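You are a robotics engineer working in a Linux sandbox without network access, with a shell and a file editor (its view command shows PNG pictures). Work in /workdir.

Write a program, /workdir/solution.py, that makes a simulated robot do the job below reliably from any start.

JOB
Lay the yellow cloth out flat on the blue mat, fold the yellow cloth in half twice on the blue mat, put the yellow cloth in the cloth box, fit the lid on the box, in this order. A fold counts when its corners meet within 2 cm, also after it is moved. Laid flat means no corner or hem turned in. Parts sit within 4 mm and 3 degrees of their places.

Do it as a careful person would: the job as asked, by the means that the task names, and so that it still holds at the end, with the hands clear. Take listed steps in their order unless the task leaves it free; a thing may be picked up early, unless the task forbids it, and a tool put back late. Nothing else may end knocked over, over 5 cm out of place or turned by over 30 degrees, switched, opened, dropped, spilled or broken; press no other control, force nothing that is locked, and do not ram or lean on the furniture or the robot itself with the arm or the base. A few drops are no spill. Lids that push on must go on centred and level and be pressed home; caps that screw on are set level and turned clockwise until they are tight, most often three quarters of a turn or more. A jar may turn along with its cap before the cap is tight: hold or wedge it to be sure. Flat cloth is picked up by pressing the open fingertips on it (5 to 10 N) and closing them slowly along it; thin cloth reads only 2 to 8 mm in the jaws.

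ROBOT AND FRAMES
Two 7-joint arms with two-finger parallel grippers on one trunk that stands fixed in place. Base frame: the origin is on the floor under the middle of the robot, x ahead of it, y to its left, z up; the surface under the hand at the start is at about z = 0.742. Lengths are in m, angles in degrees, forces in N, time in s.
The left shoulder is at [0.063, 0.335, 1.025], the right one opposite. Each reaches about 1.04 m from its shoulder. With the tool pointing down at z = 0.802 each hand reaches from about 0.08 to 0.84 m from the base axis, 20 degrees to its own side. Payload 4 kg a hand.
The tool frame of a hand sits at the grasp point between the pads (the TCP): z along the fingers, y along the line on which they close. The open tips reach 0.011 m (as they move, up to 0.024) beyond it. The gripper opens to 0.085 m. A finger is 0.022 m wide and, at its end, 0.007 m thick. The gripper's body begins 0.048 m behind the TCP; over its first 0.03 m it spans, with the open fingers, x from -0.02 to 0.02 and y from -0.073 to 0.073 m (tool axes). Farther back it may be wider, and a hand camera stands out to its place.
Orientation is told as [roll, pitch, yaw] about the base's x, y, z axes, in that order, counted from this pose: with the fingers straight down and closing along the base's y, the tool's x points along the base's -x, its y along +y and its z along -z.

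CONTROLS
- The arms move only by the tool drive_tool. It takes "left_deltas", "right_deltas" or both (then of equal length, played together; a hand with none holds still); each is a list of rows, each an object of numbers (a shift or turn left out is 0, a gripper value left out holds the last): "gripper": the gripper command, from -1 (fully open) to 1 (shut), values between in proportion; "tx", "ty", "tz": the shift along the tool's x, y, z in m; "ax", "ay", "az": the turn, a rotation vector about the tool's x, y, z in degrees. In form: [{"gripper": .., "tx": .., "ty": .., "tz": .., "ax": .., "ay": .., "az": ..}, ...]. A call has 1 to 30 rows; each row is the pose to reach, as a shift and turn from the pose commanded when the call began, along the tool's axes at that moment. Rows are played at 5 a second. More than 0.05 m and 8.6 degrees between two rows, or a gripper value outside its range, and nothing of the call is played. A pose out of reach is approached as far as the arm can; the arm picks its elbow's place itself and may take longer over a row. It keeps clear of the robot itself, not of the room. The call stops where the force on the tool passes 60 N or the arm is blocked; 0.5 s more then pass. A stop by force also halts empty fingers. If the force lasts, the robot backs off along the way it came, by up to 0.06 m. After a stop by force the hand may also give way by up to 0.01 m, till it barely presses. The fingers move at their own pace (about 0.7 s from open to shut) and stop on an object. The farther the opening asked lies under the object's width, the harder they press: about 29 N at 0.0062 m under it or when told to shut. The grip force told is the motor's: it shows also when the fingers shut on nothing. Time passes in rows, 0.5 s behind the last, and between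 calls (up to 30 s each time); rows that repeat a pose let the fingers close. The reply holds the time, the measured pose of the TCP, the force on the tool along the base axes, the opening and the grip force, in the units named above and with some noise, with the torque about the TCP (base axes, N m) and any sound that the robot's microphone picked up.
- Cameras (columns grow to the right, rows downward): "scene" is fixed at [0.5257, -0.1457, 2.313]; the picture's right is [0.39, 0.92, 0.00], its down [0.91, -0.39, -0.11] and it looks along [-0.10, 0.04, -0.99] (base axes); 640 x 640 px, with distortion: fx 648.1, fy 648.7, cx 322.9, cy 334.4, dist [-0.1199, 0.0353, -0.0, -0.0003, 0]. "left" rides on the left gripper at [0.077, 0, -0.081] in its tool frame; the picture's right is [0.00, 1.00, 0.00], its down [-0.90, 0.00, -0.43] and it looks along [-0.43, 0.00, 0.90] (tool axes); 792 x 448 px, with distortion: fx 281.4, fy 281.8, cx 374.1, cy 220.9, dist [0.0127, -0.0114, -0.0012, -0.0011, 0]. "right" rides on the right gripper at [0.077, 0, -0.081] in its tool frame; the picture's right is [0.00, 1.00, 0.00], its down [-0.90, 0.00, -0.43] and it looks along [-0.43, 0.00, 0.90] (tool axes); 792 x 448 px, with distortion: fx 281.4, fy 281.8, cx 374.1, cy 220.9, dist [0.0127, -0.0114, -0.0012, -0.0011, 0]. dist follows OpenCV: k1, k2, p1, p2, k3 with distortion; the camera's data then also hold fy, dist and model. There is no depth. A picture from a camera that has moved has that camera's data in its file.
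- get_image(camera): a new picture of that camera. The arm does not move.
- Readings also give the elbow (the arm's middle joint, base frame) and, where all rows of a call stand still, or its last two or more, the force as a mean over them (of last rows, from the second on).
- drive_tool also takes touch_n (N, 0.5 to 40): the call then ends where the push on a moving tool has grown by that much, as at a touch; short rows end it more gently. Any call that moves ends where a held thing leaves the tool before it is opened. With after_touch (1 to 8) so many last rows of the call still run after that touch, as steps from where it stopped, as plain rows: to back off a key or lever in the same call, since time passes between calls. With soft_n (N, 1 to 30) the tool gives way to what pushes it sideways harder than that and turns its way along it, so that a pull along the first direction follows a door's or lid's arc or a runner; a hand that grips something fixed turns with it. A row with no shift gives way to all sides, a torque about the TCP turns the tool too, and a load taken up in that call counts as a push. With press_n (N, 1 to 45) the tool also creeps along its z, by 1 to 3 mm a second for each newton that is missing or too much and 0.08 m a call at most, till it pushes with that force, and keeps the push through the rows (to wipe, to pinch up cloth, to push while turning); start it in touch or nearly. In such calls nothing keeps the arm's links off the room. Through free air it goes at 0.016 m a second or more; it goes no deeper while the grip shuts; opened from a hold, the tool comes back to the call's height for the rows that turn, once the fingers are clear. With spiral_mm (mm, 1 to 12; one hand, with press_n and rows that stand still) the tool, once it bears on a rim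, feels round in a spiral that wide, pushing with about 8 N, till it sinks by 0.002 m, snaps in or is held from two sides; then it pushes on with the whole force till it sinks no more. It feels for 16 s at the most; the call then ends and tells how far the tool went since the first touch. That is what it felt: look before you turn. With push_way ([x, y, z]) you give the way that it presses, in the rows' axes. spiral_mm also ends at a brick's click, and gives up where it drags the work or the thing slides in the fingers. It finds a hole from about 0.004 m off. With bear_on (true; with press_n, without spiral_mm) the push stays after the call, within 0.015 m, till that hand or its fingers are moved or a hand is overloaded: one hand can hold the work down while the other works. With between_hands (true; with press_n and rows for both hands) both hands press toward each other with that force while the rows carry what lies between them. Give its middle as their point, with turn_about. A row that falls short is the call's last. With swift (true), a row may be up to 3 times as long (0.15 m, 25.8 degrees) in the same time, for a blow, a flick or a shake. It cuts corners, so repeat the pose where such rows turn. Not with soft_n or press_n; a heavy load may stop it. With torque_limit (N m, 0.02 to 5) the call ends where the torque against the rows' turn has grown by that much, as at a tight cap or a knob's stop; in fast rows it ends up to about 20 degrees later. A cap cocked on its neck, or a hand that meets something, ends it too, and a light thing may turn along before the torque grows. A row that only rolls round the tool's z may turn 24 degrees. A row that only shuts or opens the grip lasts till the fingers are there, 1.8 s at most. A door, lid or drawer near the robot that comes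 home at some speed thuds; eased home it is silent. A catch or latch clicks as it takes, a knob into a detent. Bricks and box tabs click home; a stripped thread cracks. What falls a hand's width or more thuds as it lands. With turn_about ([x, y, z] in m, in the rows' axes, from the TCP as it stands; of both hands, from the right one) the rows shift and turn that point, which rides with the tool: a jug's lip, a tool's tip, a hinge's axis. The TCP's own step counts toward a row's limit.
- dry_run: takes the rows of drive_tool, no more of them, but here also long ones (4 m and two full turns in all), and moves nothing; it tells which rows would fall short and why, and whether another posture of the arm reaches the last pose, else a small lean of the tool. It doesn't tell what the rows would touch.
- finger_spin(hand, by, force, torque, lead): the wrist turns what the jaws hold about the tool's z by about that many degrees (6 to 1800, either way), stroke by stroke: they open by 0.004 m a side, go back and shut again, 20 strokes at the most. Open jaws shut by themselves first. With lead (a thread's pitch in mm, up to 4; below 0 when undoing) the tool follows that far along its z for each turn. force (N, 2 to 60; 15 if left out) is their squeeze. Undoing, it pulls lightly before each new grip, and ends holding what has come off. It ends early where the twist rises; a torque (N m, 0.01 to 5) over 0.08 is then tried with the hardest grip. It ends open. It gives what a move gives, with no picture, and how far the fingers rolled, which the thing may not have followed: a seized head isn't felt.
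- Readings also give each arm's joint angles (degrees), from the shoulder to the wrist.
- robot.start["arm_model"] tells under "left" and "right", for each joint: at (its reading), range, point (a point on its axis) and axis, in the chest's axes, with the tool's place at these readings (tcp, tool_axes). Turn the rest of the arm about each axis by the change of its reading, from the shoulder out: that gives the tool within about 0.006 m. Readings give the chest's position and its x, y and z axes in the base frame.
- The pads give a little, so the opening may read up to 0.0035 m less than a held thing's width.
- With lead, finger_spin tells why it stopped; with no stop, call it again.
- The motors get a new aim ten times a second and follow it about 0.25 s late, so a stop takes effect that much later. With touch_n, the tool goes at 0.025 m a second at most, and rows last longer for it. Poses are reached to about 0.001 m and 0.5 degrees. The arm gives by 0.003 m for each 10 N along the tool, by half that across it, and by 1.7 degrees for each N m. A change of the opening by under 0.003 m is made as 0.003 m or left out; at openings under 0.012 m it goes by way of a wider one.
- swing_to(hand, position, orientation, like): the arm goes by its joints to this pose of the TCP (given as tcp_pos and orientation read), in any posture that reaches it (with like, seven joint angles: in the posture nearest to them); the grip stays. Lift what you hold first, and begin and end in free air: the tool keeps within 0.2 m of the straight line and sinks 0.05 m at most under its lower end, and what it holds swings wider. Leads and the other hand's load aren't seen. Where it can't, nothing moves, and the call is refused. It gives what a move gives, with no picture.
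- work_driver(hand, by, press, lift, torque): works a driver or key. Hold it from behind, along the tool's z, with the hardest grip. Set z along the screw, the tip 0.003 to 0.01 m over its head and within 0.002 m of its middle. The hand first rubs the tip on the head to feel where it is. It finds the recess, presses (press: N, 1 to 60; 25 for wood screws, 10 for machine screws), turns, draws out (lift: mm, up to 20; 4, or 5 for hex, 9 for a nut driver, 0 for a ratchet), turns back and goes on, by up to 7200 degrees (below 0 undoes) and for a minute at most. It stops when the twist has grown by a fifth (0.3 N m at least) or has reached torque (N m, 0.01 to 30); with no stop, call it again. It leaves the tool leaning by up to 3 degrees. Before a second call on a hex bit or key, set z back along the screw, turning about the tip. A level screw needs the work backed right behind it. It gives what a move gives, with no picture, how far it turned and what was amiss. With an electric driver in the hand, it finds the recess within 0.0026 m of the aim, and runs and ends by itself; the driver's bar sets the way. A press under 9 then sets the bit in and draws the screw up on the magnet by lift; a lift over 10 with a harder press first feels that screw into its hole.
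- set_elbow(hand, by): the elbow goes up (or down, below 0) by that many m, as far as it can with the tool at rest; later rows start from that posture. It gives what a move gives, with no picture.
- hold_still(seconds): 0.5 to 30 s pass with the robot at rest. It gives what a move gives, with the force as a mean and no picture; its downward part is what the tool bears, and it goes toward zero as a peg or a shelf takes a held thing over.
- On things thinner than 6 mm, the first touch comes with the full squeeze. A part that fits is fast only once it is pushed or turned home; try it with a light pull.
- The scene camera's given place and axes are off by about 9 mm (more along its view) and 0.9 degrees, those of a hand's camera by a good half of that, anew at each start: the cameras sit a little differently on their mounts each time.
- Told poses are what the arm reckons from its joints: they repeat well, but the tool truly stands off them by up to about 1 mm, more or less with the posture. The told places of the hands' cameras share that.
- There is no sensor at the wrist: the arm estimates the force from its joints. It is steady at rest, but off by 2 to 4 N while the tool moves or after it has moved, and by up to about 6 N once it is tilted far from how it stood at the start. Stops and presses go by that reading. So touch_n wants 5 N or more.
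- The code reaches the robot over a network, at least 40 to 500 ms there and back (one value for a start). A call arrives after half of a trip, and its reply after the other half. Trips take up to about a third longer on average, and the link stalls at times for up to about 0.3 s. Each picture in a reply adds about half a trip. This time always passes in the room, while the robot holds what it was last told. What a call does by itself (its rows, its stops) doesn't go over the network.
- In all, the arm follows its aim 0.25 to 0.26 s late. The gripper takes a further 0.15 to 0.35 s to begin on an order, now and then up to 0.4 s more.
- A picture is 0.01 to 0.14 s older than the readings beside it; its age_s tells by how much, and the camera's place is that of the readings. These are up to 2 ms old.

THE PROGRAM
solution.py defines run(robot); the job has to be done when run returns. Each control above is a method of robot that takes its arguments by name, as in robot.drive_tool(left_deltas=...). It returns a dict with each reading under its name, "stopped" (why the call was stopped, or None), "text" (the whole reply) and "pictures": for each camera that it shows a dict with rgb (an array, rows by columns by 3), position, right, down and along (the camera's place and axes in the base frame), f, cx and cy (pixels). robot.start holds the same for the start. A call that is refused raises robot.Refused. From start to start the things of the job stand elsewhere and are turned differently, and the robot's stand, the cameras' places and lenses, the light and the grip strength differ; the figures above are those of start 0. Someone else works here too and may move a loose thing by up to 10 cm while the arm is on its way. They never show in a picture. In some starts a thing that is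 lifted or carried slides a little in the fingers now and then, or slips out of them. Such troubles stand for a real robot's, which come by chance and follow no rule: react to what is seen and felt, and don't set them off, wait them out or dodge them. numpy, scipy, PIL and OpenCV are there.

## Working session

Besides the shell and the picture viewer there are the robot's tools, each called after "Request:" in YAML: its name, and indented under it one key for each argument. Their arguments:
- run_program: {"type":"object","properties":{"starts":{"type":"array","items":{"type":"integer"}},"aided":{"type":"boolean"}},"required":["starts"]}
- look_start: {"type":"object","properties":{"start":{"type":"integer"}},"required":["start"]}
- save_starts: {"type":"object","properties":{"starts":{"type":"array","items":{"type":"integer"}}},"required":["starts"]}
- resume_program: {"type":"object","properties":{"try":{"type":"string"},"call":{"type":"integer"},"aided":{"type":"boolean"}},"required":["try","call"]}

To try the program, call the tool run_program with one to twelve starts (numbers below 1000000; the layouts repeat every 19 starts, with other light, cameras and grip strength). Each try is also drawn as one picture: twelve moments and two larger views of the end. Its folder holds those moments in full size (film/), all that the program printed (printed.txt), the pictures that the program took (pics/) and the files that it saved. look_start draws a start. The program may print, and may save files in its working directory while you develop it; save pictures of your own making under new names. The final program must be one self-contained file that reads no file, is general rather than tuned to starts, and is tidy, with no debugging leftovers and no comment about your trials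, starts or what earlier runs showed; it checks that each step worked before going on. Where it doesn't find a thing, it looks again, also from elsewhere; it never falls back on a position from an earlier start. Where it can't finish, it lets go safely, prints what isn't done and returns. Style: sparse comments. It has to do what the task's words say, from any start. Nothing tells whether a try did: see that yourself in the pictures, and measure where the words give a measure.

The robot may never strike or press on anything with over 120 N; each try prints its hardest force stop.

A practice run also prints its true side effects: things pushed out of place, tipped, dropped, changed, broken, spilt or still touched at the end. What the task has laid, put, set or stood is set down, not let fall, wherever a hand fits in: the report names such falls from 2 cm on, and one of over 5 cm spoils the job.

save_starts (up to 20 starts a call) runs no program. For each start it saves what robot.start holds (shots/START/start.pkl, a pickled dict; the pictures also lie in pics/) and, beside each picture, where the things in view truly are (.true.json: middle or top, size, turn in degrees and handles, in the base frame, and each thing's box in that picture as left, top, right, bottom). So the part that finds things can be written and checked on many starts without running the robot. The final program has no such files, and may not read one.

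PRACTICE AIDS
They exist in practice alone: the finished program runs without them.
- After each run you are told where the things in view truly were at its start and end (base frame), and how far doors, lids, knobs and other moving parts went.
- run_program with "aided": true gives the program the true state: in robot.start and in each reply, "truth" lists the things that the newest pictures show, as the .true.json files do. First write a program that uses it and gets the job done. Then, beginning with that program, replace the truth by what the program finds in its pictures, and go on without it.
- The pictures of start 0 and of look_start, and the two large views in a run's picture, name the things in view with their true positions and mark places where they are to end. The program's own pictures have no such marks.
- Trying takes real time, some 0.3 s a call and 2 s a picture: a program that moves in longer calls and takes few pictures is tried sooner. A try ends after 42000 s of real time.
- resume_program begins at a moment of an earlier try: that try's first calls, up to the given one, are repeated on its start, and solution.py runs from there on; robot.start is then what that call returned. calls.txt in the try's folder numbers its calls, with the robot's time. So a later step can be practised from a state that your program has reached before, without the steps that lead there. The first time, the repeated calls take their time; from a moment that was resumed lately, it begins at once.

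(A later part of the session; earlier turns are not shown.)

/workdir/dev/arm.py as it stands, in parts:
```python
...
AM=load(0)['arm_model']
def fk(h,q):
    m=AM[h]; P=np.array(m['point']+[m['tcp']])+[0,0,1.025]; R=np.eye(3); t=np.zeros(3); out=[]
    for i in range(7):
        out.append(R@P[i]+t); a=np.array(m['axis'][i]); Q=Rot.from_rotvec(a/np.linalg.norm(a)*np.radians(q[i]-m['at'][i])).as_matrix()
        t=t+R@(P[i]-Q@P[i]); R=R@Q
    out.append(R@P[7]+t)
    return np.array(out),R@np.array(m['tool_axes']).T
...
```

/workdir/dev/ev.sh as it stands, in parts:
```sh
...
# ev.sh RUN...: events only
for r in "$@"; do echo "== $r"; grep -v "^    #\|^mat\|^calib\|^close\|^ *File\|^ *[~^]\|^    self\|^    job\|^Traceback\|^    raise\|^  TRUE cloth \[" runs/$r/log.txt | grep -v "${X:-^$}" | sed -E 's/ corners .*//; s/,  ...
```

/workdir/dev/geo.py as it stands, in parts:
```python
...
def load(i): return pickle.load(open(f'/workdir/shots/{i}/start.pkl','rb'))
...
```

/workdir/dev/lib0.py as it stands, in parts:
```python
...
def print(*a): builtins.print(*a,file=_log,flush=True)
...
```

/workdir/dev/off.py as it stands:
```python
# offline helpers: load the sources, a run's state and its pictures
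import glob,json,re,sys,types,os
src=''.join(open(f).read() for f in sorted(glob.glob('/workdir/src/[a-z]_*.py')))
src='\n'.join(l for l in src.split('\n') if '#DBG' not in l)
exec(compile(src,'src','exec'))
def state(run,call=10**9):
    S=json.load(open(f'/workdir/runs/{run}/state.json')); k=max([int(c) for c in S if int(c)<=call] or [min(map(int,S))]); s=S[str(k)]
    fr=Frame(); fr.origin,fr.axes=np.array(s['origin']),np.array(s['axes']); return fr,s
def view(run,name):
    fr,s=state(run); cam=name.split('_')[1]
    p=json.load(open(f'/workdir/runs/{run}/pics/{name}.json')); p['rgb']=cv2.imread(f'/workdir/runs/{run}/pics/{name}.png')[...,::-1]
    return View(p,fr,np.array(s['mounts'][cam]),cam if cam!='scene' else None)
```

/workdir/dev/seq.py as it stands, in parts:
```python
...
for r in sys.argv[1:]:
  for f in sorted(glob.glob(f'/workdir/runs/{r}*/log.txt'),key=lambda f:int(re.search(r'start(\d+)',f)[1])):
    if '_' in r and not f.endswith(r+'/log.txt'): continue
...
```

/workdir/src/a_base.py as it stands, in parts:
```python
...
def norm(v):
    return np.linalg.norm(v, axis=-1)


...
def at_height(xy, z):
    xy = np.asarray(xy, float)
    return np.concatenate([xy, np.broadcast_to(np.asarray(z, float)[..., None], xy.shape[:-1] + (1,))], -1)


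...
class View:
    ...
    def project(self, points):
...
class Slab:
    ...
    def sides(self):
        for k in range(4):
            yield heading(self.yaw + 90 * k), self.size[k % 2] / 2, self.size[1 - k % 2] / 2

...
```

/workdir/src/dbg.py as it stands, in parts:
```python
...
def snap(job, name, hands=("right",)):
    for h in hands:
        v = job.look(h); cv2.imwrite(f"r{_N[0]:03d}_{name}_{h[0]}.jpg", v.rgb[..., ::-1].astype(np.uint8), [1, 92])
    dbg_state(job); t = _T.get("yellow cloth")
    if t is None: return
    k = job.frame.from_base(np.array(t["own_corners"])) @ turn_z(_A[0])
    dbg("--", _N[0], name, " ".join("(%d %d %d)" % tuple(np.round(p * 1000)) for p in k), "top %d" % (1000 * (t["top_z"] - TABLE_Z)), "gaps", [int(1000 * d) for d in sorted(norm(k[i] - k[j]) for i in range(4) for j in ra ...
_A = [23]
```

View /tmp/a.png

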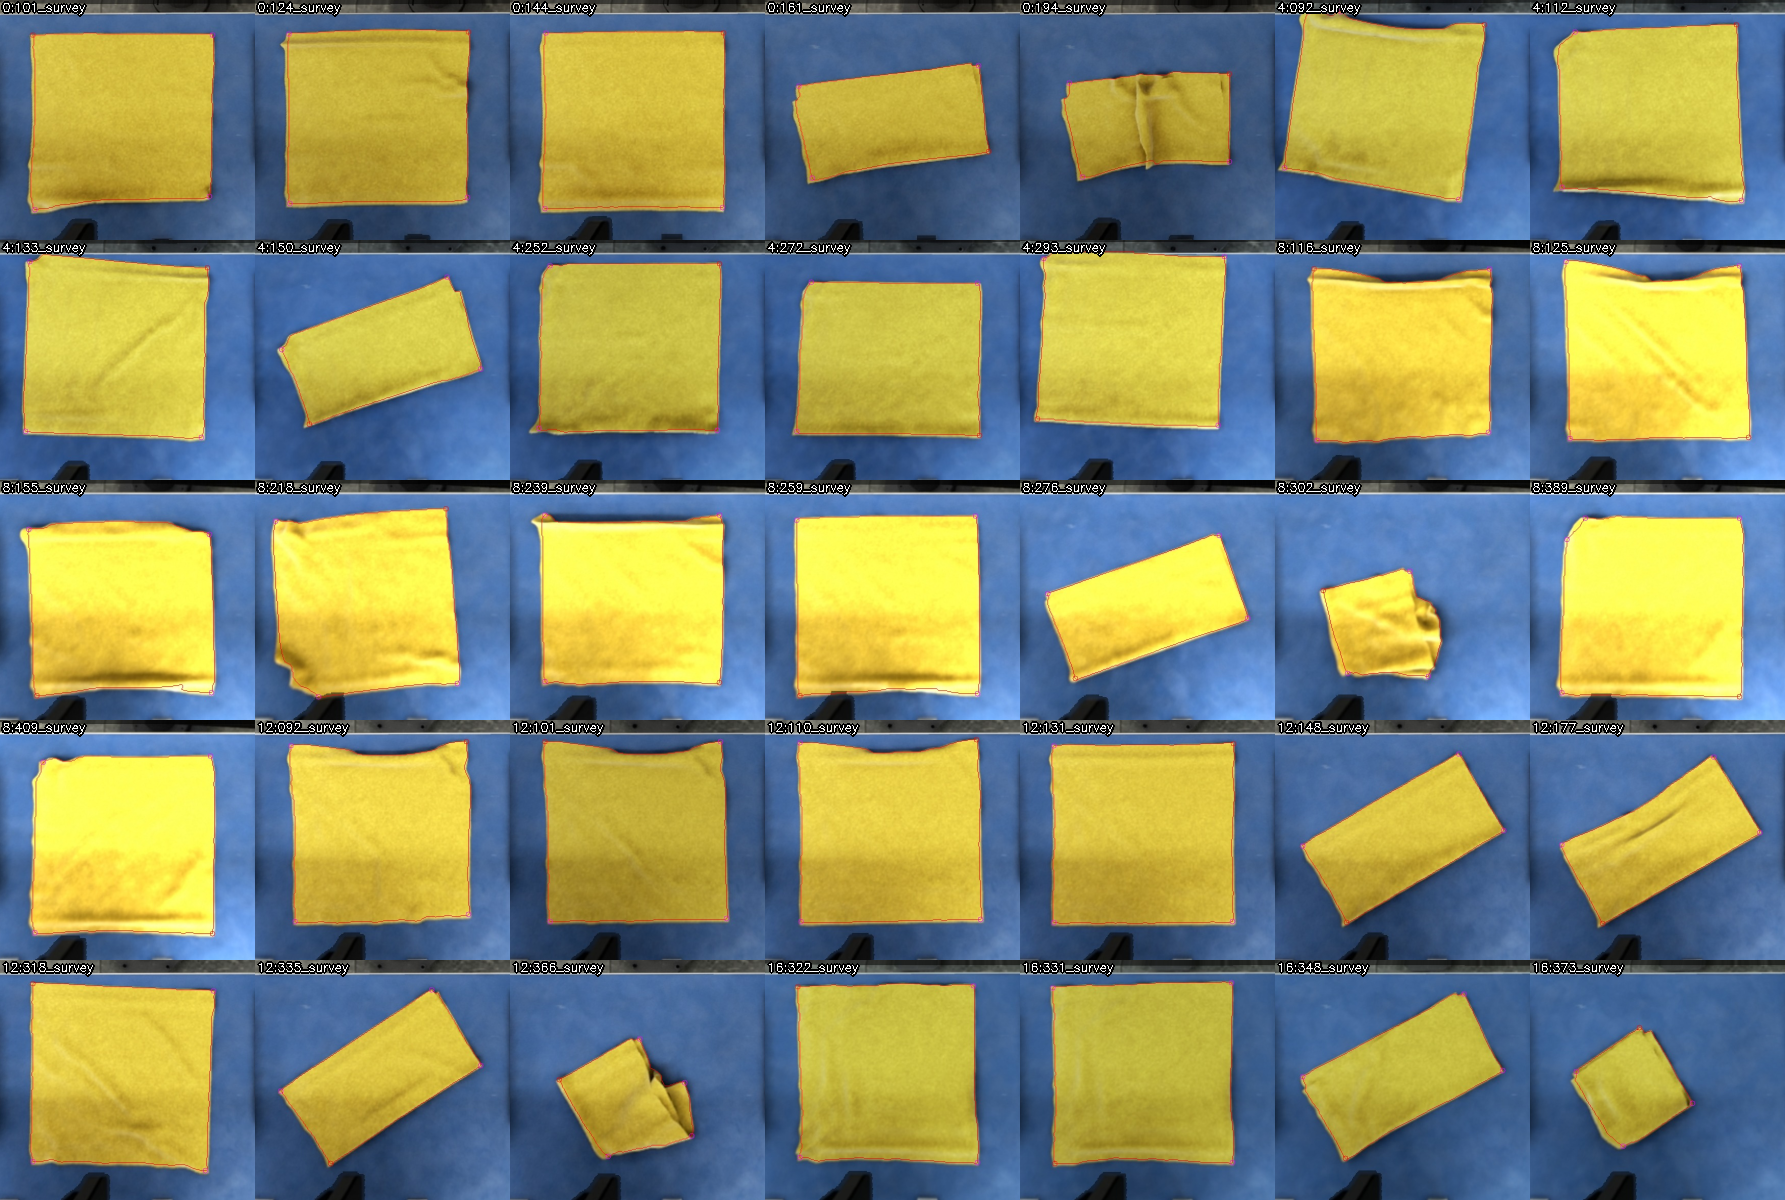

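```bash
cd /workdir; cat > dev/folds.py <<'E'
# folds.py RUNNO: true corners before and after each fold, in the axes of the outline, mm
import sys,glob,re,numpy as np
for f in sorted(glob.glob(f'/workdir/runs/{sys.argv[1]}*/log.txt'),key=lambda f:int(re.search(r'start(\d+)',f)[1])):
    L=open(f).read().split('\n'); on=False; prev=''; tag=f.split('/')[-2].split('start')[1]; W={}
    for i,l in enumerate(L):
        m=re.match(r'\s+#(\d+) t=\S+ (\w) .* w ([\d.]+) ([\d.]+) q',l)
        if m: W[m[2]]='%.1f/%.0f'%(float(m[3])*1000,float(m[4]))
        m=re.match(r'\[(\d+)\] (survey|boxed) cover (\S+) rect (\S+)x(\S+) yaw (\S+) misfit (\S+)',l)
        if m and 'TRUE cloth' in L[i+1]:
            k=np.array(eval(re.search(r'\[\[.*\]\]',L[i+1])[0])); a=np.radians(float(m[6])); R=np.array([[np.cos(a),-np.sin(a)],[np.sin(a),np.cos(a)]])
            k[:,:2]=k[:,:2]@R
            prev=f"[{m[1]}] {m[4][2:]}x{m[5][2:]}@{m[6]} "+' '.join('(%d %d %d)'%tuple(p*1000) for p in k)+' '+L[i+1][L[i+1].find('top'):].replace(', ',',')
            if on: print('    ->',prev); on=False
        elif re.match('STEP (the|put)',l): on=True; head=f'{tag} {l[9:15]}'+(' '+prev if 'first' in l else '')
        elif on and l.startswith('TROUBLE') and head: on=False
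        elif on and re.match(r'-- \d+ (%s)|TROUBLE|MISS'%(sys.argv[2] if len(sys.argv)>2 else 'pinch|hang|gather'),l):
            if head: print(head); head=''
            print('      ',re.sub(' gaps.*','',l)[:100],W['l'],W['r'])
E
python3 dev/folds.py 034
```

```text
0 first  [144] 346x356@0 (-208 -133 1) (140 -137 1) (141 217 1) (-209 220 1) top 0.009 gaps []
       -- 154 pinch (-220 -57 1) (71 -174 1) (201 157 1) (-96 275 1) top 30 1.9/28 1.9/27
       -- 156 hang (-181 -127 35) (-184 -114 5) (-173 240 24) (-175 227 25) top 199 1.9/28 1.9/27
    -> [161] 186x363@9 (-96 -129 1) (-125 -117 1) (-108 239 2) (-114 224 1) top 0.014 gaps [15,32]
0 second
       -- 179 pinch (-98 -101 1) (-127 -85 1) (-92 226 2) (-98 204 2) top 39 2.4/29 2.4/28
       TROUBLE the lower layer has not come along 54.8/0 55.1/0
    -> [194] 187x319@6 (-90 -108 1) (-121 -94 1) (-105 222 2) (-109 202 2) top 0.033 gaps [20,32]
4 first  [133] 346x354@-2 (-224 200 1) (-214 -141 1) (113 -149 1) (111 205 1) top 0.013 gaps []
       -- 143 pinch (-118 276 3) (-242 -44 1) (22 -174 1) (168 152 1) top 29 2.0/26 2.0/29
       -- 145 hang (-187 232 7) (-182 -109 45) (-189 -106 30) (-193 245 39) top 198 2.0/26 2.0/29
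    -> [150] 191x361@20 (-125 236 5) (-101 -108 1) (-108 -107 1) (-90 250 1) top 0.016 gaps [7,37]
8 first  [259] 349x359@1 (155 215 2) (-197 217 1) (-196 -134 1) (150 -137 4) top 0.015 gaps []
       -- 269 pinch (210 151 3) (-86 269 1) (-216 -61 1) (74 -178 5) top 30 2.1/8 11.5/20
       -- 271 hang (-144 233 23) (-147 222 24) (-156 -130 39) (-153 -121 22) top 199 2.1/9 11.5/21
    -> [276] 180x363@20 (-87 235 1) (-92 225 1) (-82 -127 3) (-95 -122 1) top 0.013 gaps [10,14]
8 second
       -- 294 pinch (-83 211 1) (-82 200 2) (-74 -102 3) (-88 -100 1) top 36 2.4/20 9.5/21
       -- 297 hang (5 160 1) (-71 162 39) (-60 147 22) (23 96 1) top 206 2.4/21 9.5/20
    -> [302] 208x206@15 (-1 112 18) (-80 75 2) (-72 86 1) (27 79 0) top 0.026 gaps [13,47,77,88,100,107]
10 first  [131] 353x357@2 (152 208 1) (150 -146 8) (-201 -145 7) (-195 210 1) top 0.009 gaps []
       -- 141 pinch (204 149 1) (72 -184 8) (-226 -69 8) (-90 261 1) top 30 1.9/37 1.9/37
       -- 143 hang (-193 232 25) (-179 -123 24) (-201 -127 25) (-193 228 25) top 199 1.9/38 1.9/37
    -> [148] 182x359@9 (-102 234 1) (-108 -123 1) (-109 -126 9) (-109 229 1) top 0.015 gaps [7,8]
12 first  [131] 352x357@0 (-221 -137 1) (130 -138 1) (130 220 1) (-225 218 5) top 0.007 gaps []
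       -- 141 pinch (-246 -44 1) (49 -170 1) (187 160 1) (-107 284 6) top 30 1.9/31 1.9/31
       -- 143 hang (-176 -115 24) (-162 -114 23) (-162 242 22) (-166 240 23) top 200 1.9/31 1.9/31
    -> [148] 181x358@30 (-96 -115 2) (-88 -116 1) (-90 242 1) (-98 239 6) top 0.016 gaps [8,9]
12 first  [318] 349x355@-2 (-220 -145 3) (133 -133 1) (136 211 5) (-215 211 7) top 0.010 gaps []
       -- 328 pinch (-248 -13 4) (17 -178 1) (214 117 1) (-53 286 6) top 32 1.9/25 1.9/31
       -- 330 hang (-159 -118 29) (-155 -109 26) (-150 242 23) (-160 239 24) top 202 1.9/25 1.9/31
    -> [335] 180x359@33 (-94 -117 6) (-95 -109 3) (-87 246 3) (-96 238 10) top 0.015 gaps [9,14]
12 second
       -- 358 pinch (-90 -97 5) (-92 -90 4) (-88 228 3) (-93 211 10) top 41 1.9/30 9.9/28
       -- 361 hang (-81 150 22) (-23 107 7) (35 147 3) (-76 165 39) top 205 1.9/31 9.9/29
    -> [366] 220x206@30 (-75 105 1) (-13 74 3) (39 140 12) (-81 92 6) top 0.038 gaps [15,69,70,85]
16 first  [331] 354x352@0 (131 -133 1) (127 217 4) (-228 216 1) (-220 -136 5) top 0.012 gaps []
       -- 341 pinch (60 -171 2) (187 162 4) (-112 279 1) (-233 -53 5) top 29 2.0/27 2.0/21
       -- 343 hang (-173 -105 4) (-170 249 25) (-175 236 23) (-184 -111 38) top 198 2.0/27 2.0/21
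    -> [348] 185x360@29 (-110 -108 1) (-98 249 1) (-107 235 1) (-85 -116 6) top 0.016 gaps [15,27]
16 second
       -- 365 pinch (-117 -75 1) (-94 221 1) (-101 205 1) (-96 -83 6) top 38 2.4/27 3.6/27
       -- 368 hang (-106 166 35) (-94 177 31) (-101 183 55) (-79 157 29) top 204 2.4/27 3.6/27
    -> [373] 186x180@32 (-111 88 1) (-93 103 1) (-104 86 2) (-90 96 1) top 0.028 gaps [6,6,18,20,22,22]
```

```bash
cd /workdir; cat > dev/zoom.py <<'E'
# zoom.py RUN start:call:x,y ... : crops of maps round a place (mat frame), all views
import sys,glob,cv2,numpy as np,os
T=[]; R=int(os.environ.get('R',60)); S=int(os.environ.get('S',200))
for a in sys.argv[1:]:
    if ':' not in a: run=a; continue
    s,c,xy=a.split(':'); x,y=eval(xy)
    for f in sorted(glob.glob(f'/workdir/runs/{run}_start{s}/m{int(c):03d}_*.jpg')):
        im=cv2.imread(f); k=0 if (y>0.04 or im.shape[1]<700) else 1
        im=np.pad(im[:,660*k:660*k+660],((R,R),(R,R),(0,0))); r,q=int((x+0.3)*1000)+R,int((y+0.3)*1000)+R
        t=cv2.resize(im[r-R:r+R,q-R:q+R],(S,S),interpolation=cv2.INTER_CUBIC); cv2.putText(t,f'{s}:{c}',(2,11),0,0.4,(255,255,255),1); T.append(t)
n=1800//S; T+=[T[0]*0]*(-len(T)%n if len(T)>n else 0)
cv2.imwrite('/tmp/a.png',np.vstack([np.hstack(T[i:i+n]) for i in range(0,len(T),n)]))
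E
python3 - <<'E'
import re
for s,rng in ((4,(71,135)),(4,(232,295)),(6,(276,380)),(8,(369,420))):
    n=0; o=[]
    import glob
    fs=sorted(int(f.split('/m')[1][:3]) for f in glob.glob(f'/workdir/runs/034_start{s}/m*close.jpg'))
    ls=[l for l in open(f'/workdir/runs/034_start{s}/log.txt') if l.startswith('close')]
    for c,l in zip(fs,ls):
        if rng[0]<c<rng[1] and (('left' in l)==(s==6)): o.append(f"{s}:{c}:"+re.findall(r'\[(.*?)\]',l)[1].replace(' ',''))
    print(' '.join(o),end=' ',file=open('/tmp/z.txt','a' if s!=4 or rng[0]>100 else 'w'))
E
S=225 python3 dev/zoom.py 034 $(cat /tmp/z.txt) 6:337:0.11,0.2 8:389:-0.2,-0.12
```

```text
(no output)
```

View /tmp/a.png

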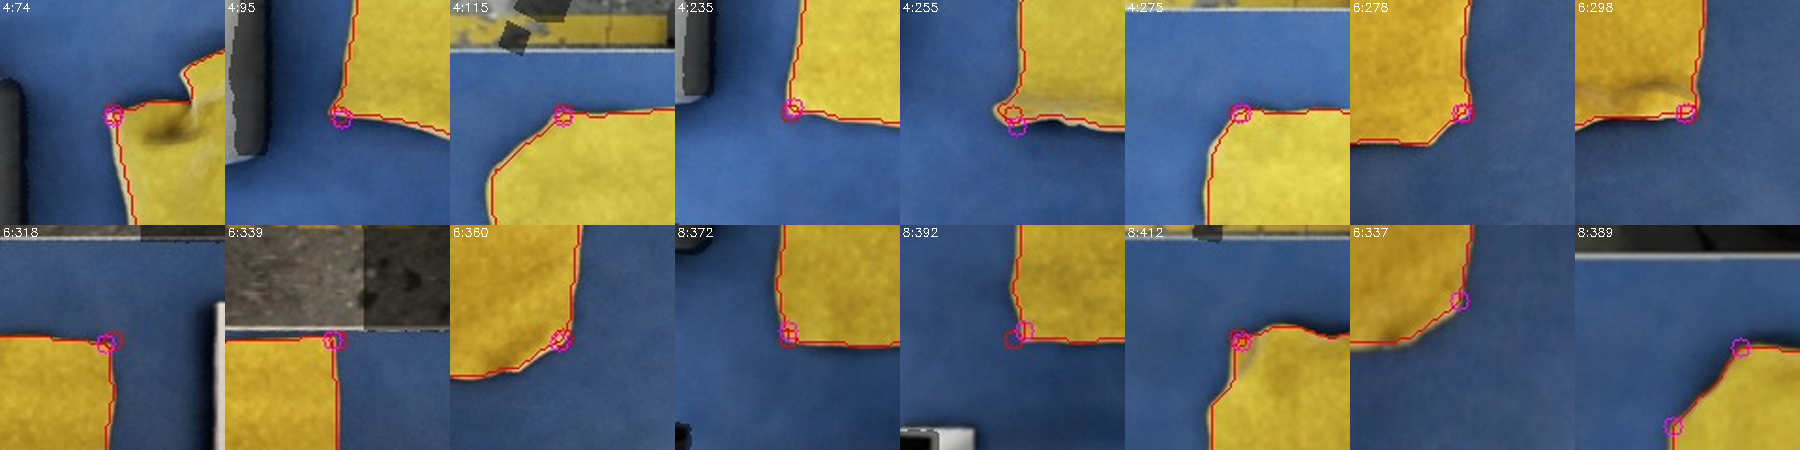

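```bash
cd /workdir; cat > dev/sides.py <<'E'
# sides.py RUNNO starts...: true side lengths (01 12 23 30), diagonals, corner heights at surveys with cover > 85%
import sys,glob,re,numpy as np
for s in sys.argv[2:]:
    L=open(f'/workdir/runs/{sys.argv[1]}_start{s}/log.txt').read().split('\n'); step=''
    for i,l in enumerate(L):
        if l.startswith('STEP'): step=l[5:14]
        m=re.match(r'\[(\d+)\] survey cover (\S+)',l)
        if m and float(m[2])>0.85:
            k=np.array(eval(re.search(r'\[\[.*\]\]',L[i+1])[0]))*1000; d=lambda a,b:int(np.linalg.norm(k[a]-k[b])); c=k.mean(0)
            print(s,m[1],step,m[2],' '.join(('F' if p[0]>c[0] else 'N')+('L' if p[1]>c[1] else 'R')+'%d %d'%(p[2],d(j,(j+1)%4)) for j,p in enumerate(k)),'|',d(0,2),d(1,3))
E
python3 dev/sides.py 034 6 4 8 2
```

```text
6 222 edge -1 0.919 NL3 319 NR1 280 FR16 299 FL1 337 | 464 407
6 242 edge -1 0.900 NL3 312 NR1 294 FR4 325 FL1 319 | 483 397
6 296 edge -1 0.967 NL3 319 NR5 318 FR1 330 FL7 303 | 498 394
6 316 edge -1 0.912 NL3 330 NR1 333 FR1 320 FL9 285 | 496 394
6 337 edge 1 1.007 NL2 340 NR1 334 FR2 330 FL1 334 | 503 441
6 358 edge 1 1.007 NL2 338 NR1 337 FR3 332 FL1 327 | 499 442
6 378 edge -1 0.928 NL2 338 NR1 330 FR1 325 FL8 269 | 495 389
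6 412 open 1.004 NL2 345 NR1 342 FR5 322 FL0 331 | 502 444
4 92 edge 1 0.923 NL4 332 NR5 283 FR1 354 FL1 350 | 478 453
4 112 edge -1 0.935 NL9 329 NR1 270 FR1 354 FL1 347 | 456 460
4 133 edge 1 0.977 NL1 342 NR1 327 FR1 354 FL1 336 | 485 475
4 232 open 0.878 NL2 296 NR5 284 FR1 346 FL1 330 | 477 406
4 252 edge -1 0.934 NL4 332 NR1 299 FR1 343 FL1 313 | 472 439
4 272 edge -1 0.855 NL1 331 NR1 229 FR1 353 FL3 244 | 428 402
4 293 edge 1 0.963 NL1 342 NR1 305 FR1 351 FL1 321 | 479 454
8 116 edge 1 0.906 FL4 324 NL1 347 NR1 339 FR2 341 | 473 482
8 125 stretch 0.945 FL4 339 NL1 342 NR1 352 FR2 354 | 502 478
8 135 stretch 0.945 FL4 339 NL1 342 NR1 352 FR2 354 | 502 478
8 155 edge -1 0.950 FL2 289 NL1 337 NR1 328 FR1 348 | 481 439
8 185 edge 1 0.897 FL2 248 NL1 342 NR1 322 FR1 355 | 478 417
8 218 open 0.960 FL3 344 NL1 334 NR1 316 FR1 298 | 482 429
8 239 edge 1 0.921 FL4 332 NL1 342 NR5 333 FR7 341 | 477 476
8 259 edge -1 1.006 FL2 353 NL1 352 NR1 347 FR4 353 | 496 497
8 369 open 0.922 FR1 338 FL1 343 NL1 241 NR0 299 | 485 359
8 389 edge -1 0.999 FR1 354 FL2 353 NL1 317 NR1 327 | 494 460
8 409 edge -1 0.990 FR1 351 FL1 352 NL1 329 NR10 338 | 492 476
2 193 edge 1 0.971 NR1 340 FR18 343 FL1 342 NL0 327 | 493 463
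2 213 edge -1 0.955 NR1 314 FR10 319 FL1 346 NL1 352 | 499 439
2 234 edge 1 1.013 NR1 335 FR12 335 FL1 338 NL0 341 | 500 453
2 255 edge 1 0.995 NR1 338 FR12 337 FL1 342 NL1 339 | 504 454
2 275 edge -1 0.960 NR1 328 FR11 344 FL1 316 NL1 345 | 481 461
```

```bash
cd /workdir; cat > dev/grabs.py <<'E'
# grabs.py RUNNO starts...: for each pinch: nearest true corner (index, distance mm, height), width/force
import sys,glob,re,numpy as np
for s in sys.argv[2:]:
    o=[]; last={}; k=None
    for l in open(f'/workdir/runs/{sys.argv[1]}_start{s}/log.txt'):
        if l.startswith('  TRUE cloth ['): k=np.array(eval(re.search(r'\[\[.*\]\]',l)[0]))*1000
        m=re.match(r'\[(\d+)\] survey cover (\S+)',l)
        if m: o.append(f'[{m[1]}]{m[2][2:4]}')
        m=re.match(r'\s+#(\d+) t=\S+ (\w) (\[.*?\]) .* w ([\d.]+) ([\d.]+) q',l)
        if not m: continue
        h,w,F=m[2],float(m[4]),float(m[5]); p=last.get(h,[1,1])
        if p[0]>0.02 and p[1]<0.013 and w<0.013 and k is not None and eval(m[3])[2]<0.03:
            d=np.linalg.norm(k[:,:2]-np.array(eval(m[3]))[:2]*1000,axis=1); o.append(f"{h}{d.argmin()}d{d.min():.0f}:{w*1000:.1f}/{F:.0f}")
        last[h]=[p[1],w]
    print(s,' '.join(o))
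E
python3 dev/grabs.py 034 2 6 4; grep "^close right" runs/034_start2/log.txt | tail -9 | head -6; ls runs/034_start2/m*close* | tr '\n' ' ' | sed 's/runs.034_start2.//g'; S=300 R=45 python3 dev/zoom.py 034 2:193:0.13,-0.1 2:196:0.13,-0.1 2:234:0.14,-0.13 2:255:0.11,-0.11 2:258:0.11,-0.11 2:275:0.11,-0.13
```

```text
2 [38]25 l3d40:2.1/33 r0d121:1.6/33 [71]55 l3d54:2.3/33 r1d89:0.7/0 [105]43 l3d50:2.3/13 r0d60:2.8/15 [139]62 l2d43:2.1/33 r1d62:2.1/32 [172]76 l3d41:2.1/33 r0d42:2.1/33 [193]97 l2d43:2.1/32 r1d29:1.6/33 [213]95 l3d43:2.1/33 r0d41:2.1/33 [234]01 l3d36:2.1/33 r0d41:2.1/33 [255]99 l2d38:2.1/33 r1d30:2.1/33 [275]96 l0d40:2.1/33 [296]34 l0d37:2.3/13 r3d93:2.1/33 [330]60 l0d17:2.1/33 r1d38:2.8/10 [364]65 l0d17:2.1/33 r1d75:2.3/33 [398]67 l2d35:2.1/33 r0d53:2.1/34
6 [38]28 l3d30:2.0/30 r0d68:1.6/4 [68]16 l3d66:2.4/30 r1d17:5.6/4 [102]36 l1d21:2.0/30 r1d42:4.4/5 [135]37 l2d44:2.0/29 r3d120:2.0/30 [168]62 l0d40:2.0/11 r1d52:2.0/30 [202]75 l3d38:2.0/30 r2d46:2.4/9 [222]91 l3d28:2.0/30 r2d45:2.0/30 [242]90 l0d39:2.0/30 r1d35:2.0/30 [276]80 l3d36:2.0/30 r2d42:2.0/29 [296]96 l3d31:2.0/30 r2d41:2.0/30 [316]91 l0d39:2.0/29 r1d29:2.0/30 [337]00 l0d42:2.0/30 r1d28:2.0/30 [358]00 l3d40:2.0/29 r2d43:2.0/30 [378]92 l0d38:2.0/30 r1d5:1.6/30 [412]00
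4 [38]26 l3d42:2.0/28 r2d56:2.4/29 [71]81 l0d42:2.4/7 r1d15:2.4/6 [92]92 l3d41:2.4/4 r2d36:2.0/29 [112]93 l0d40:2.0/29 r1d20:2.0/29 [133]97 l0d167:2.0/26 r1d149:2.0/29 [150]53 l3d122:4.8/4 r1d113:0.0/22 r1d114:2.0/7 [177]48 l0d42:2.0/29 r1d35:2.4/29 [198]55 l0d40:2.0/30 r1d29:3.2/8 [232]87 l3d44:2.4/3 r2d42:2.4/7 [252]93 l3d35:2.0/29 r2d42:2.0/29 [272]85 l0d38:2.0/29 r1d28:2.0/29 [293]96 l2d40:2.0/29 r1d31:1.5/29
close right [-0.2175, -0.156] [-0.2195, -0.1601] 0.84
close right [0.1205, -0.106] [0.1258, -0.1098] 0.76
close right [-0.2055, -0.146] [-0.2075, -0.1495] 0.86
close right [-0.2235, -0.132] [-0.2255, -0.1359] 0.86
close right [0.1065, -0.106] [0.1145, -0.094] 0.56
close right [-0.1075, -0.05] [-0.1075, -0.05] 0.41
m041_close.jpg m055_close.jpg m074_close.jpg m088_close.jpg m108_close.jpg m122_close.jpg m142_close.jpg m156_close.jpg m174_close.jpg m175_close.jpg m195_close.jpg m196_close.jpg m215_close.jpg m216_close.jpg m236_close.jpg m237_close.jpg m257_close.jpg m258_close.jpg m278_close.jpg m299_close.jpg m313_close.jpg m333_close.jpg m347_close.jpg m367_close.jpg m381_close.jpg m401_close.jpg m415_close.jpg 
```

View /tmp/a.png

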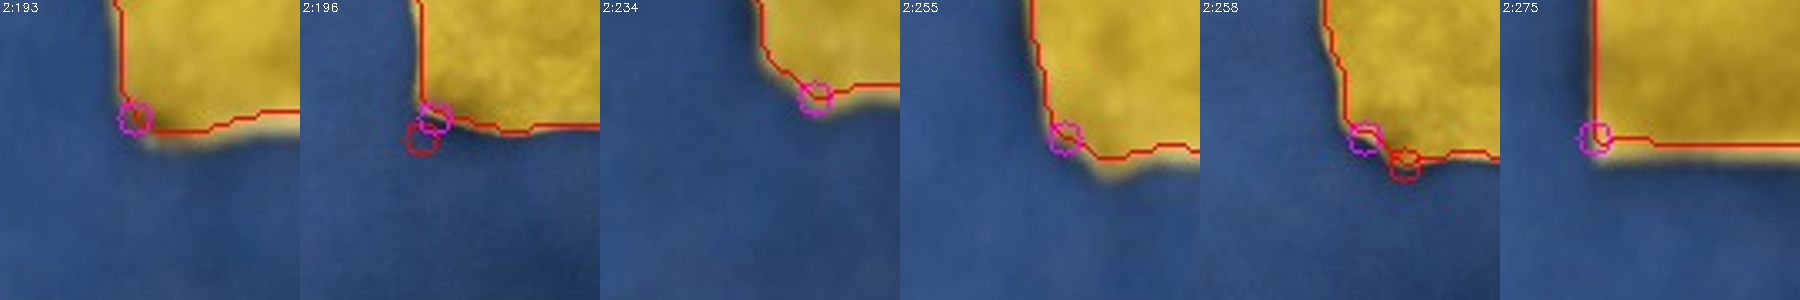

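```bash
cd /workdir; python3 dev/sides.py 034 9 18 12 0 10 16; python3 dev/grabs.py 034 18; python3 - <<'E'
import sys; sys.path.insert(0,'/workdir/dev')
from off import *
# closest raw views of stuck corners
T=[]
for run,lo,hi,xy in (('034_start2',193,198,(0.118,-0.1)),('034_start2',255,260,(0.105,-0.095)),('034_start6',358,362,None),('034_start4',112,117,None),('034_start4',272,277,None),('034_start8',409,414,None)):
    L=open(f'/workdir/runs/{run}/log.txt').read()
    cam='left' if '6' in run[-1] else 'right'
    fs=sorted(int(f.split('/m')[1][:3]) for f in glob.glob(f'/workdir/runs/{run}/m*close.jpg')); ls=[l for l in L.split('\n') if l.startswith('close')]
    c,l=[(c,l) for c,l in zip(fs,ls) if lo<c<hi and cam in l][0]; xy=eval(re.findall(r'\[.*?\]',l)[1])
    calls=[x.split() for x in open(f'/workdir/runs/{run}/calls.txt') if x[0].isdigit()]
    k=sum(1 for x in calls if int(x[0])<=c and x[3].startswith('get_image'))
    pics=sorted(p for p in glob.glob(f'/workdir/runs/{run}/pics/*.png') if '/000_' not in p); name=os.path.basename(pics[k-1])[:-4]
    v=view(run,name); u,w=v.project(at_height(xy,0)).astype(int); im=np.pad(v.rgb,((60,60),(60,60),(0,0)))[w:w+120,u:u+120,::-1]
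    T.append(cv2.resize(im,(300,300),interpolation=cv2.INTER_CUBIC))
cv2.imwrite('/tmp/a.png',np.hstack(T))
E
```

```text
9 389 open 0.959 NR1 352 FR1 346 FL1 333 NL1 335 | 485 480
9 409 edge 1 0.996 NR1 353 FR1 346 FL1 344 NL3 344 | 490 490
18 92 edge 1 0.976 NL1 349 NR1 353 FR1 351 FL8 341 | 495 490
18 112 edge -1 0.956 NL1 356 NR1 319 FR1 346 FL1 343 | 476 488
18 133 edge 1 0.941 NL1 316 NR1 336 FR1 352 FL1 352 | 497 461
18 142 stretch 0.911 NL1 332 NR8 340 FR1 348 FL1 344 | 476 487
18 210 open 0.895 FL1 239 FR1 307 NR6 343 NL9 266 | 435 373
18 231 edge 1 0.964 FL1 317 FR1 315 NR3 347 NL1 345 | 492 442
18 252 edge 1 0.973 FL1 318 FR1 313 NR1 347 NL1 349 | 490 446
18 272 edge -1 0.943 FL1 342 FR2 264 NR1 355 NL1 354 | 504 420
12 92 edge 1 0.946 NR1 351 FR1 346 FL1 345 NL6 344 | 489 490
12 101 stretch 0.969 NR2 354 FR1 354 FL1 352 NL7 345 | 504 489
12 110 stretch 0.986 NR2 356 FR1 358 FL1 356 NL8 349 | 502 500
12 131 edge 1 1.012 NR1 351 FR1 358 FL1 355 NL5 355 | 500 502
12 300 edge -1 0.940 NR7 346 FR1 318 FL1 348 NL8 352 | 486 478
12 309 stretch 0.968 NR7 353 FR1 335 FL1 352 NL7 354 | 486 500
12 318 stretch 0.994 NR3 354 FR1 345 FL5 352 NL7 357 | 505 490
12 420 edge -1 0.983 FL1 358 FR5 344 NR9 338 NL1 346 | 495 485
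0 101 edge -1 0.945 NR2 347 FR1 353 FL1 298 NL5 353 | 458 495
0 124 edge 1 0.970 NR1 337 FR1 351 FL1 333 NL2 356 | 481 492
0 144 edge -1 0.998 NR1 348 FR1 354 FL1 350 NL1 353 | 494 499
10 122 edge -1 1.004 FL1 356 FR8 353 NR7 348 NL1 342 | 501 488
10 131 stretch 1.016 FL1 355 FR8 352 NR7 356 NL1 348 | 500 497
16 322 edge -1 0.969 FR3 350 FL3 351 NL1 347 NR5 339 | 484 496
16 331 stretch 0.992 FR1 350 FL4 355 NL1 352 NR5 351 | 500 494
16 407 open 0.903 FR6 345 FL1 350 NL1 303 NR1 296 | 495 412
18 [38]23 l3d42:2.4/23 r2d46:3.2/5 [71]82 l0d42:2.4/4 r1d43:1.9/23 [92]97 l3d40:1.9/23 r2d44:1.9/23 [112]95 l0d42:2.4/3 r1d43:2.4/5 [133]94 l3d28:0.0/19 r1d30:0.0/19 [142]91 l2d42:1.9/9 r3d91:4.3/3 [177]34 l0d61:2.4/5 r1d41:1.9/23 [210]89 l3d39:1.9/23 r2d42:2.4/5 [231]96 l3d41:1.9/23 r2d40:1.9/23 [252]97 l0d44:1.9/3 r1d32:1.9/23 [272]94 l0d43:2.4/3 r1d106:2.7/23 [307]26 l0d43:1.9/23 r2d49:8.9/22 [342]29 l0d14:2.4/23 r3d80:2.4/23 [376]56 l0d47:2.4/23 r3d46:10.5/22 [410]50[ WARN:0@0.721] global loadsave.cpp:1063 imwrite_ Unsupported depth image for selected encoder is fallbacked to CV_8U.
```

View /tmp/a.png

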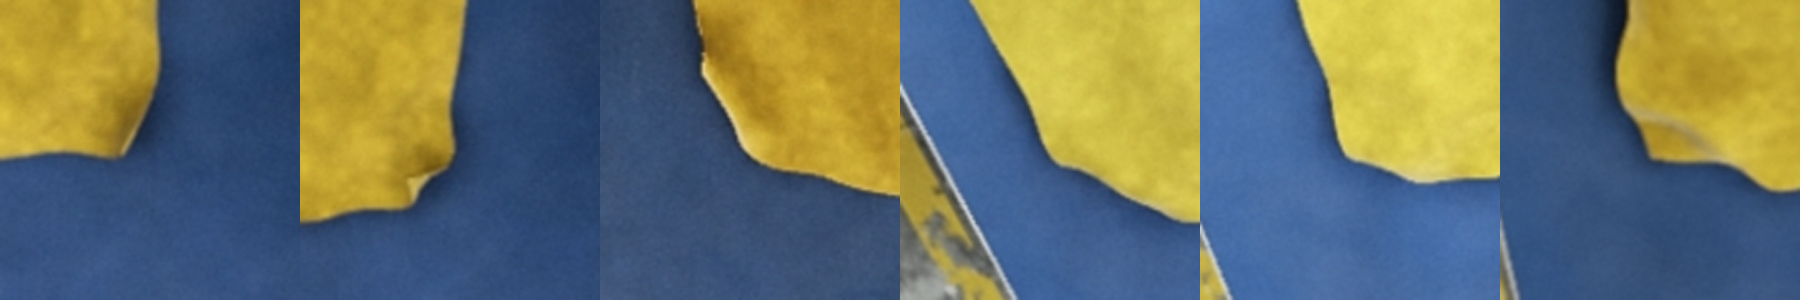

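```bash
cd /workdir; grep -A2 "#318 " runs/034_start4/log.txt | grep '!!' | cut -c1-400; grep "^31[6-9] \|^32[01] " runs/034_start4/calls.txt; cat runs/034*/log.txt | grep '!!' | sed -E 's/[0-9.]+/N/g' | cut -c1-260 | sort | uniq -c | sort -rn | head -12; cat dev/arm.py | head -60; python3 - <<'E'
import pickle,numpy as np
m=pickle.load(open('/workdir/shots/1/start.pkl','rb'))['arm_model']
for k,v in m['left'].items(): print(k,np.round(np.array(v,float),3).tolist() if not isinstance(v,str) else v)
E
```

```text
    !! ['left hand out of reach, approached as far as the arm can: row 8 (row 8: the arm would meet the other arm; short by 0.009 m and 1.0 degrees)']
316 677.9 s drive_tool
317 679.1 s drive_tool
318 684.6 s drive_tool
319 687.7 s drive_tool
320 690.4 s drive_tool
321 692.8 s drive_tool
     15     !! ['right hand out of reach, approached as far as the arm can: row N (row N: the arm would meet the other arm; short by N m and N degrees)']
      5     !! ['right hand out of reach, approached as far as the arm can: row N (row N: joint N at its end (N is at the shoulder); short by N m and N degrees)']
      4     !! ['left hand out of reach, approached as far as the arm can: row N (row N: joint N at its end (N is at the shoulder); short by N m and N degrees)']
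      1     !! ['left hand out of reach, approached as far as the arm can: row N (row N: the arm would meet the other arm; short by N m and N degrees)']
import sys; sys.path.insert(0,'/workdir/dev')
from geo import *
from lib0 import *
from scipy.optimize import least_squares
AM=load(0)['arm_model']
def fk(h,q):
    m=AM[h]; P=np.array(m['point']+[m['tcp']])+[0,0,1.025]; R=np.eye(3); t=np.zeros(3); out=[]
    for i in range(7):
        out.append(R@P[i]+t); a=np.array(m['axis'][i]); Q=Rot.from_rotvec(a/np.linalg.norm(a)*np.radians(q[i]-m['at'][i])).as_matrix()
        t=t+R@(P[i]-Q@P[i]); R=R@Q
    out.append(R@P[7]+t)
    return np.array(out),R@np.array(m['tool_axes']).T
def ik(h,p,R,q0):
    def f(q):
        P,Q=fk(h,q); return np.r_[(P[7]-p)*1000,Rot.from_matrix(Q@R.T).as_rotvec(degrees=True)*5,(q-q0)*[0,0,.05,0,0,0,0]]
    return least_squares(f,np.array(q0,float)).x
if __name__=='__main__':
    for i in range(19):
        s=load(i); print(i,s['left_joint angles'],s['right_joint angles'], np.abs(fk('right',s['right_joint angles'])[0][7]-s['right_tcp_pos']).max().round(4))
    for h,sg in(('left',1),('right',-1)):
        for q3 in (0,-30,-50):
            q=ik(h,[0.42,sg*0.25,1.05],ori(0,0,sg*45),[10,40,q3,70,0,70,120]); print(h,q.round(),fk(h,q)[0][3].round(3))
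at [16.18, 20.47, -21.23, 74.87, 7.28, 85.98, 143.25]
range [[-175.0, 175.0], [-126.0, 126.0], [-175.0, 175.0], [2.0, 145.0], [-175.0, 175.0], [-117.0, 117.0], [-175.0, 175.0]]
point [[0.06, 0.33, -0.128], [0.062, 0.335, 0.0], [0.134, 0.321, 0.197], [0.201, 0.295, 0.395], [0.364, 0.166, 0.381], [0.448, 0.103, 0.374], [0.448, 0.102, 0.206]]
axis [[0.0, 0.0, -1.0], [0.279, 0.96, 0.0], [0.336, -0.098, 0.937], [0.586, 0.801, -0.127], [0.8, -0.596, -0.07], [0.598, 0.802, -0.0], [-0.0, -0.0, -1.0]]
slides [0.0, 0.0, 0.0, 0.0, 0.0, 0.0, 0.0]
tcp [0.448, 0.102, 0.064]
tool_axes [[-1.0, -0.001, 0.0], [-0.001, 1.0, -0.0], [-0.0, -0.0, -1.0]]
```

```bash
cd /workdir; cat > dev/posture.py <<'E'
import sys,glob,re,numpy as np
for f in sorted(glob.glob(f'/workdir/runs/{sys.argv[1]}*/log.txt'),key=lambda f:int(re.search(r'start(\d+)',f)[1])):
    q={}; o={'l':[],'r':[]}
    for l in open(f):
        m=re.match(r'\s+#(\d+) t=\S+ (\w) .* q (\[.*?\])',l)
        if m: q[m[2]]=eval(m[3])
        if re.match(r'\[\d+\] survey ',l):
            for h in q: o[h].append('%d,%d'%tuple(q[h][1:3]))
    for h in o: print(f.split('/')[-2][9:],h,' '.join(o[h][:12:2]))
E
python3 dev/posture.py 034
```

```text
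0 l 23,-65 36,-89 31,-80 28,-76 28,-75 30,-81
0 r 7,-75 -5,-112 -5,-112 -3,-134 3,-51 28,-101
2 l 24,-58 31,-76 31,-75 24,-62 20,-48 22,-54
2 r 27,-59 24,-48 23,-46 22,-44 21,-38 22,-42
3 l 
3 r 
4 l 33,-56 33,-55 30,-44 30,-44 31,-48 29,-43
4 r 26,-57 23,-46 22,-42 22,-44 21,-37 22,-41
6 l 19,-55 20,-56 25,-72 28,-78 33,-86 27,-77
6 r 42,-51 40,-43 38,-32 38,-31 38,-33 38,-32
8 l 6,-79 16,-95 44,-117 39,-112 32,-106 42,-115
8 r 22,-68 19,-64 17,-53 16,-53 16,-50 16,-53
9 l 32,-52 38,-69 38,-69 41,-75 44,-81 41,-77
9 r 44,-49 43,-45 42,-39 42,-36 42,-37 41,-28
10 l 12,-60 36,-100 -9,-132 -8,-135 -8,-137 -9,-135
10 r 15,-69 19,-74 16,-69 16,-68 16,-69 16,-68
12 l 27,-57 23,-45 24,-48 26,-56 25,-51 25,-52
12 r 34,-54 32,-44 32,-44 31,-39 31,-40 32,-45
14 l 
14 r 
16 l 27,-54 32,-67 31,-64 31,-64 33,-69 30,-61
16 r 42,-50 41,-44 40,-40 39,-32 39,-36 38,-30
18 l 27,-55 28,-58 26,-54 32,-70 37,-79 35,-76
18 r 38,-52 36,-46 36,-42 34,-37 34,-38 35,-38
```

```bash
cd /workdir; python3 - <<'E'
import sys; sys.path.insert(0,'/workdir/dev')
from arm import *
for name,ql,qr in (('4:318',[31,24,-39,72,23,108,23],[-26,36,-112,95,35,98,5]),('10:62',[5,36,-55,125,48,32,84],[16,27,-31,126,23,30,32]),('10:150',[-118,-60,-114,78,-55,81,-7],[-3,28,-60,102,27,66,122]),('home',[-38, 14, -50, 98, 11, 73, 130],[-38, 14, -50, 98, 11, 73, 130])):
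    print(name)
    for h,q in (('left',ql),('right',qr)):
        P,_=fk(h,q); print('  ',h,'elbow',P[3].round(3),'wrist',P[5].round(3),'tcp',P[7].round(3))
print(AM['left']['axis'][0],AM['right']['axis'][0])
E
grep -h "^mat" runs/034_start*/log.txt | awk 'NR%2==0' | cut -c5-40 | tr '\n' ';'; ls runs | grep 034 | tr '\n' ' '
```

```text
[0.4549, -0.1199, 0.742] -1.7501 {'n;[0.4592, -0.0468, 0.742] 3.5054 {'na;[0.5743, 0.0456, 0.742] -2.5701 {'na;[0.5417, -0.043, 0.742] 1.3579 {'nam;[0.6094, 0.0861, 0.742] 3.2583 {'nam;[0.597, 0.0507, 0.742] 3.2436 {'name;[0.5384, -0.0131, 0.742] -0.8366 {'n;[0.5933, -0.0464, 0.742] -6.89 {'nam;[0.5717, -0.089, 0.742] -2.8729 {'na;[0.5665, 0.1368, 0.742] 6.4389 {'nam;[0.4459, 0.0258, 0.742] 3.2394 {'nam;[0.6443, 0.0505, 0.742] 4.9042 {'nam;034_start0 034_start10 034_start12 034_start14 034_start16 034_start18 034_start2 034_start3 034_start4 034_start6 034_start8 034_start9 
```

```bash
cd /workdir; cat > dev/kin.py <<'E'
import pickle,numpy as np
from scipy.spatial.transform import Rotation as Rot
AM=pickle.load(open('/workdir/shots/0/start.pkl','rb'))['arm_model']
def fk(h,q):
    m=AM[h]; P=np.array(list(m['point'])+[m['tcp']])+[0,0,1.025]; R=np.eye(3); t=np.zeros(3); out=[]
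    for i in range(7):
        out.append(R@P[i]+t); a=np.array(m['axis'][i]); Q=Rot.from_rotvec(a/np.linalg.norm(a)*np.radians(q[i]-m['at'][i])).as_matrix()
        t=t+R@(P[i]-Q@P[i]); R=R@Q
    out.append(R@P[7]+t)
    return np.array(out),R@np.array(m['tool_axes']).T
E
python3 - <<'E'
import sys; sys.path.insert(0,'/workdir/dev')
from kin import *
for name,ql,qr in (('4:318',[31,24,-39,72,23,108,23],[-26,36,-112,95,35,98,5]),('10:62',[5,36,-55,125,48,32,84],[16,27,-31,126,23,30,32]),('10:150',[-118,-60,-114,78,-55,81,-7],[-3,28,-60,102,27,66,122]),('home',[-38, 14, -50, 98, 11, 73, 130],[-38, 14, -50, 98, 11, 73, 130])):
    print(name)
    for h,q in (('left',ql),('right',qr)):
        P,_=fk(h,q); print('  ',h,'elbow',P[3].round(3),'wrist',P[5].round(3),'tcp',P[7].round(3))
E
```

```text
4:318
   left elbow [0.207 0.25  1.411] wrist [ 0.32  -0.044  1.407] tcp [0.32  0.065 1.117]
   right elbow [ 0.272 -0.449  1.369] wrist [ 0.294 -0.139  1.419] tcp [ 0.302 -0.137  1.11 ]
10:62
   left elbow [0.303 0.317 1.368] wrist [0.293 0.102 1.139] tcp [0.298 0.047 0.834]
   right elbow [ 0.243 -0.284  1.401] wrist [ 0.308 -0.123  1.139] tcp [ 0.309 -0.106  0.83 ]
10:150
   left elbow [ 2.20e-01 -1.00e-03  1.23e+00] wrist [0.523 0.022 1.15 ] tcp [0.497 0.017 0.841]
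   right elbow [ 0.252 -0.349  1.399] wrist [ 0.366 -0.085  1.272] tcp [ 0.367 -0.088  0.962]
home
   left elbow [0.132 0.396 1.434] wrist [0.422 0.315 1.345] tcp [0.423 0.313 1.035]
   right elbow [ 0.132 -0.396  1.434] wrist [ 0.422 -0.315  1.345] tcp [ 0.423 -0.313  1.035]
```

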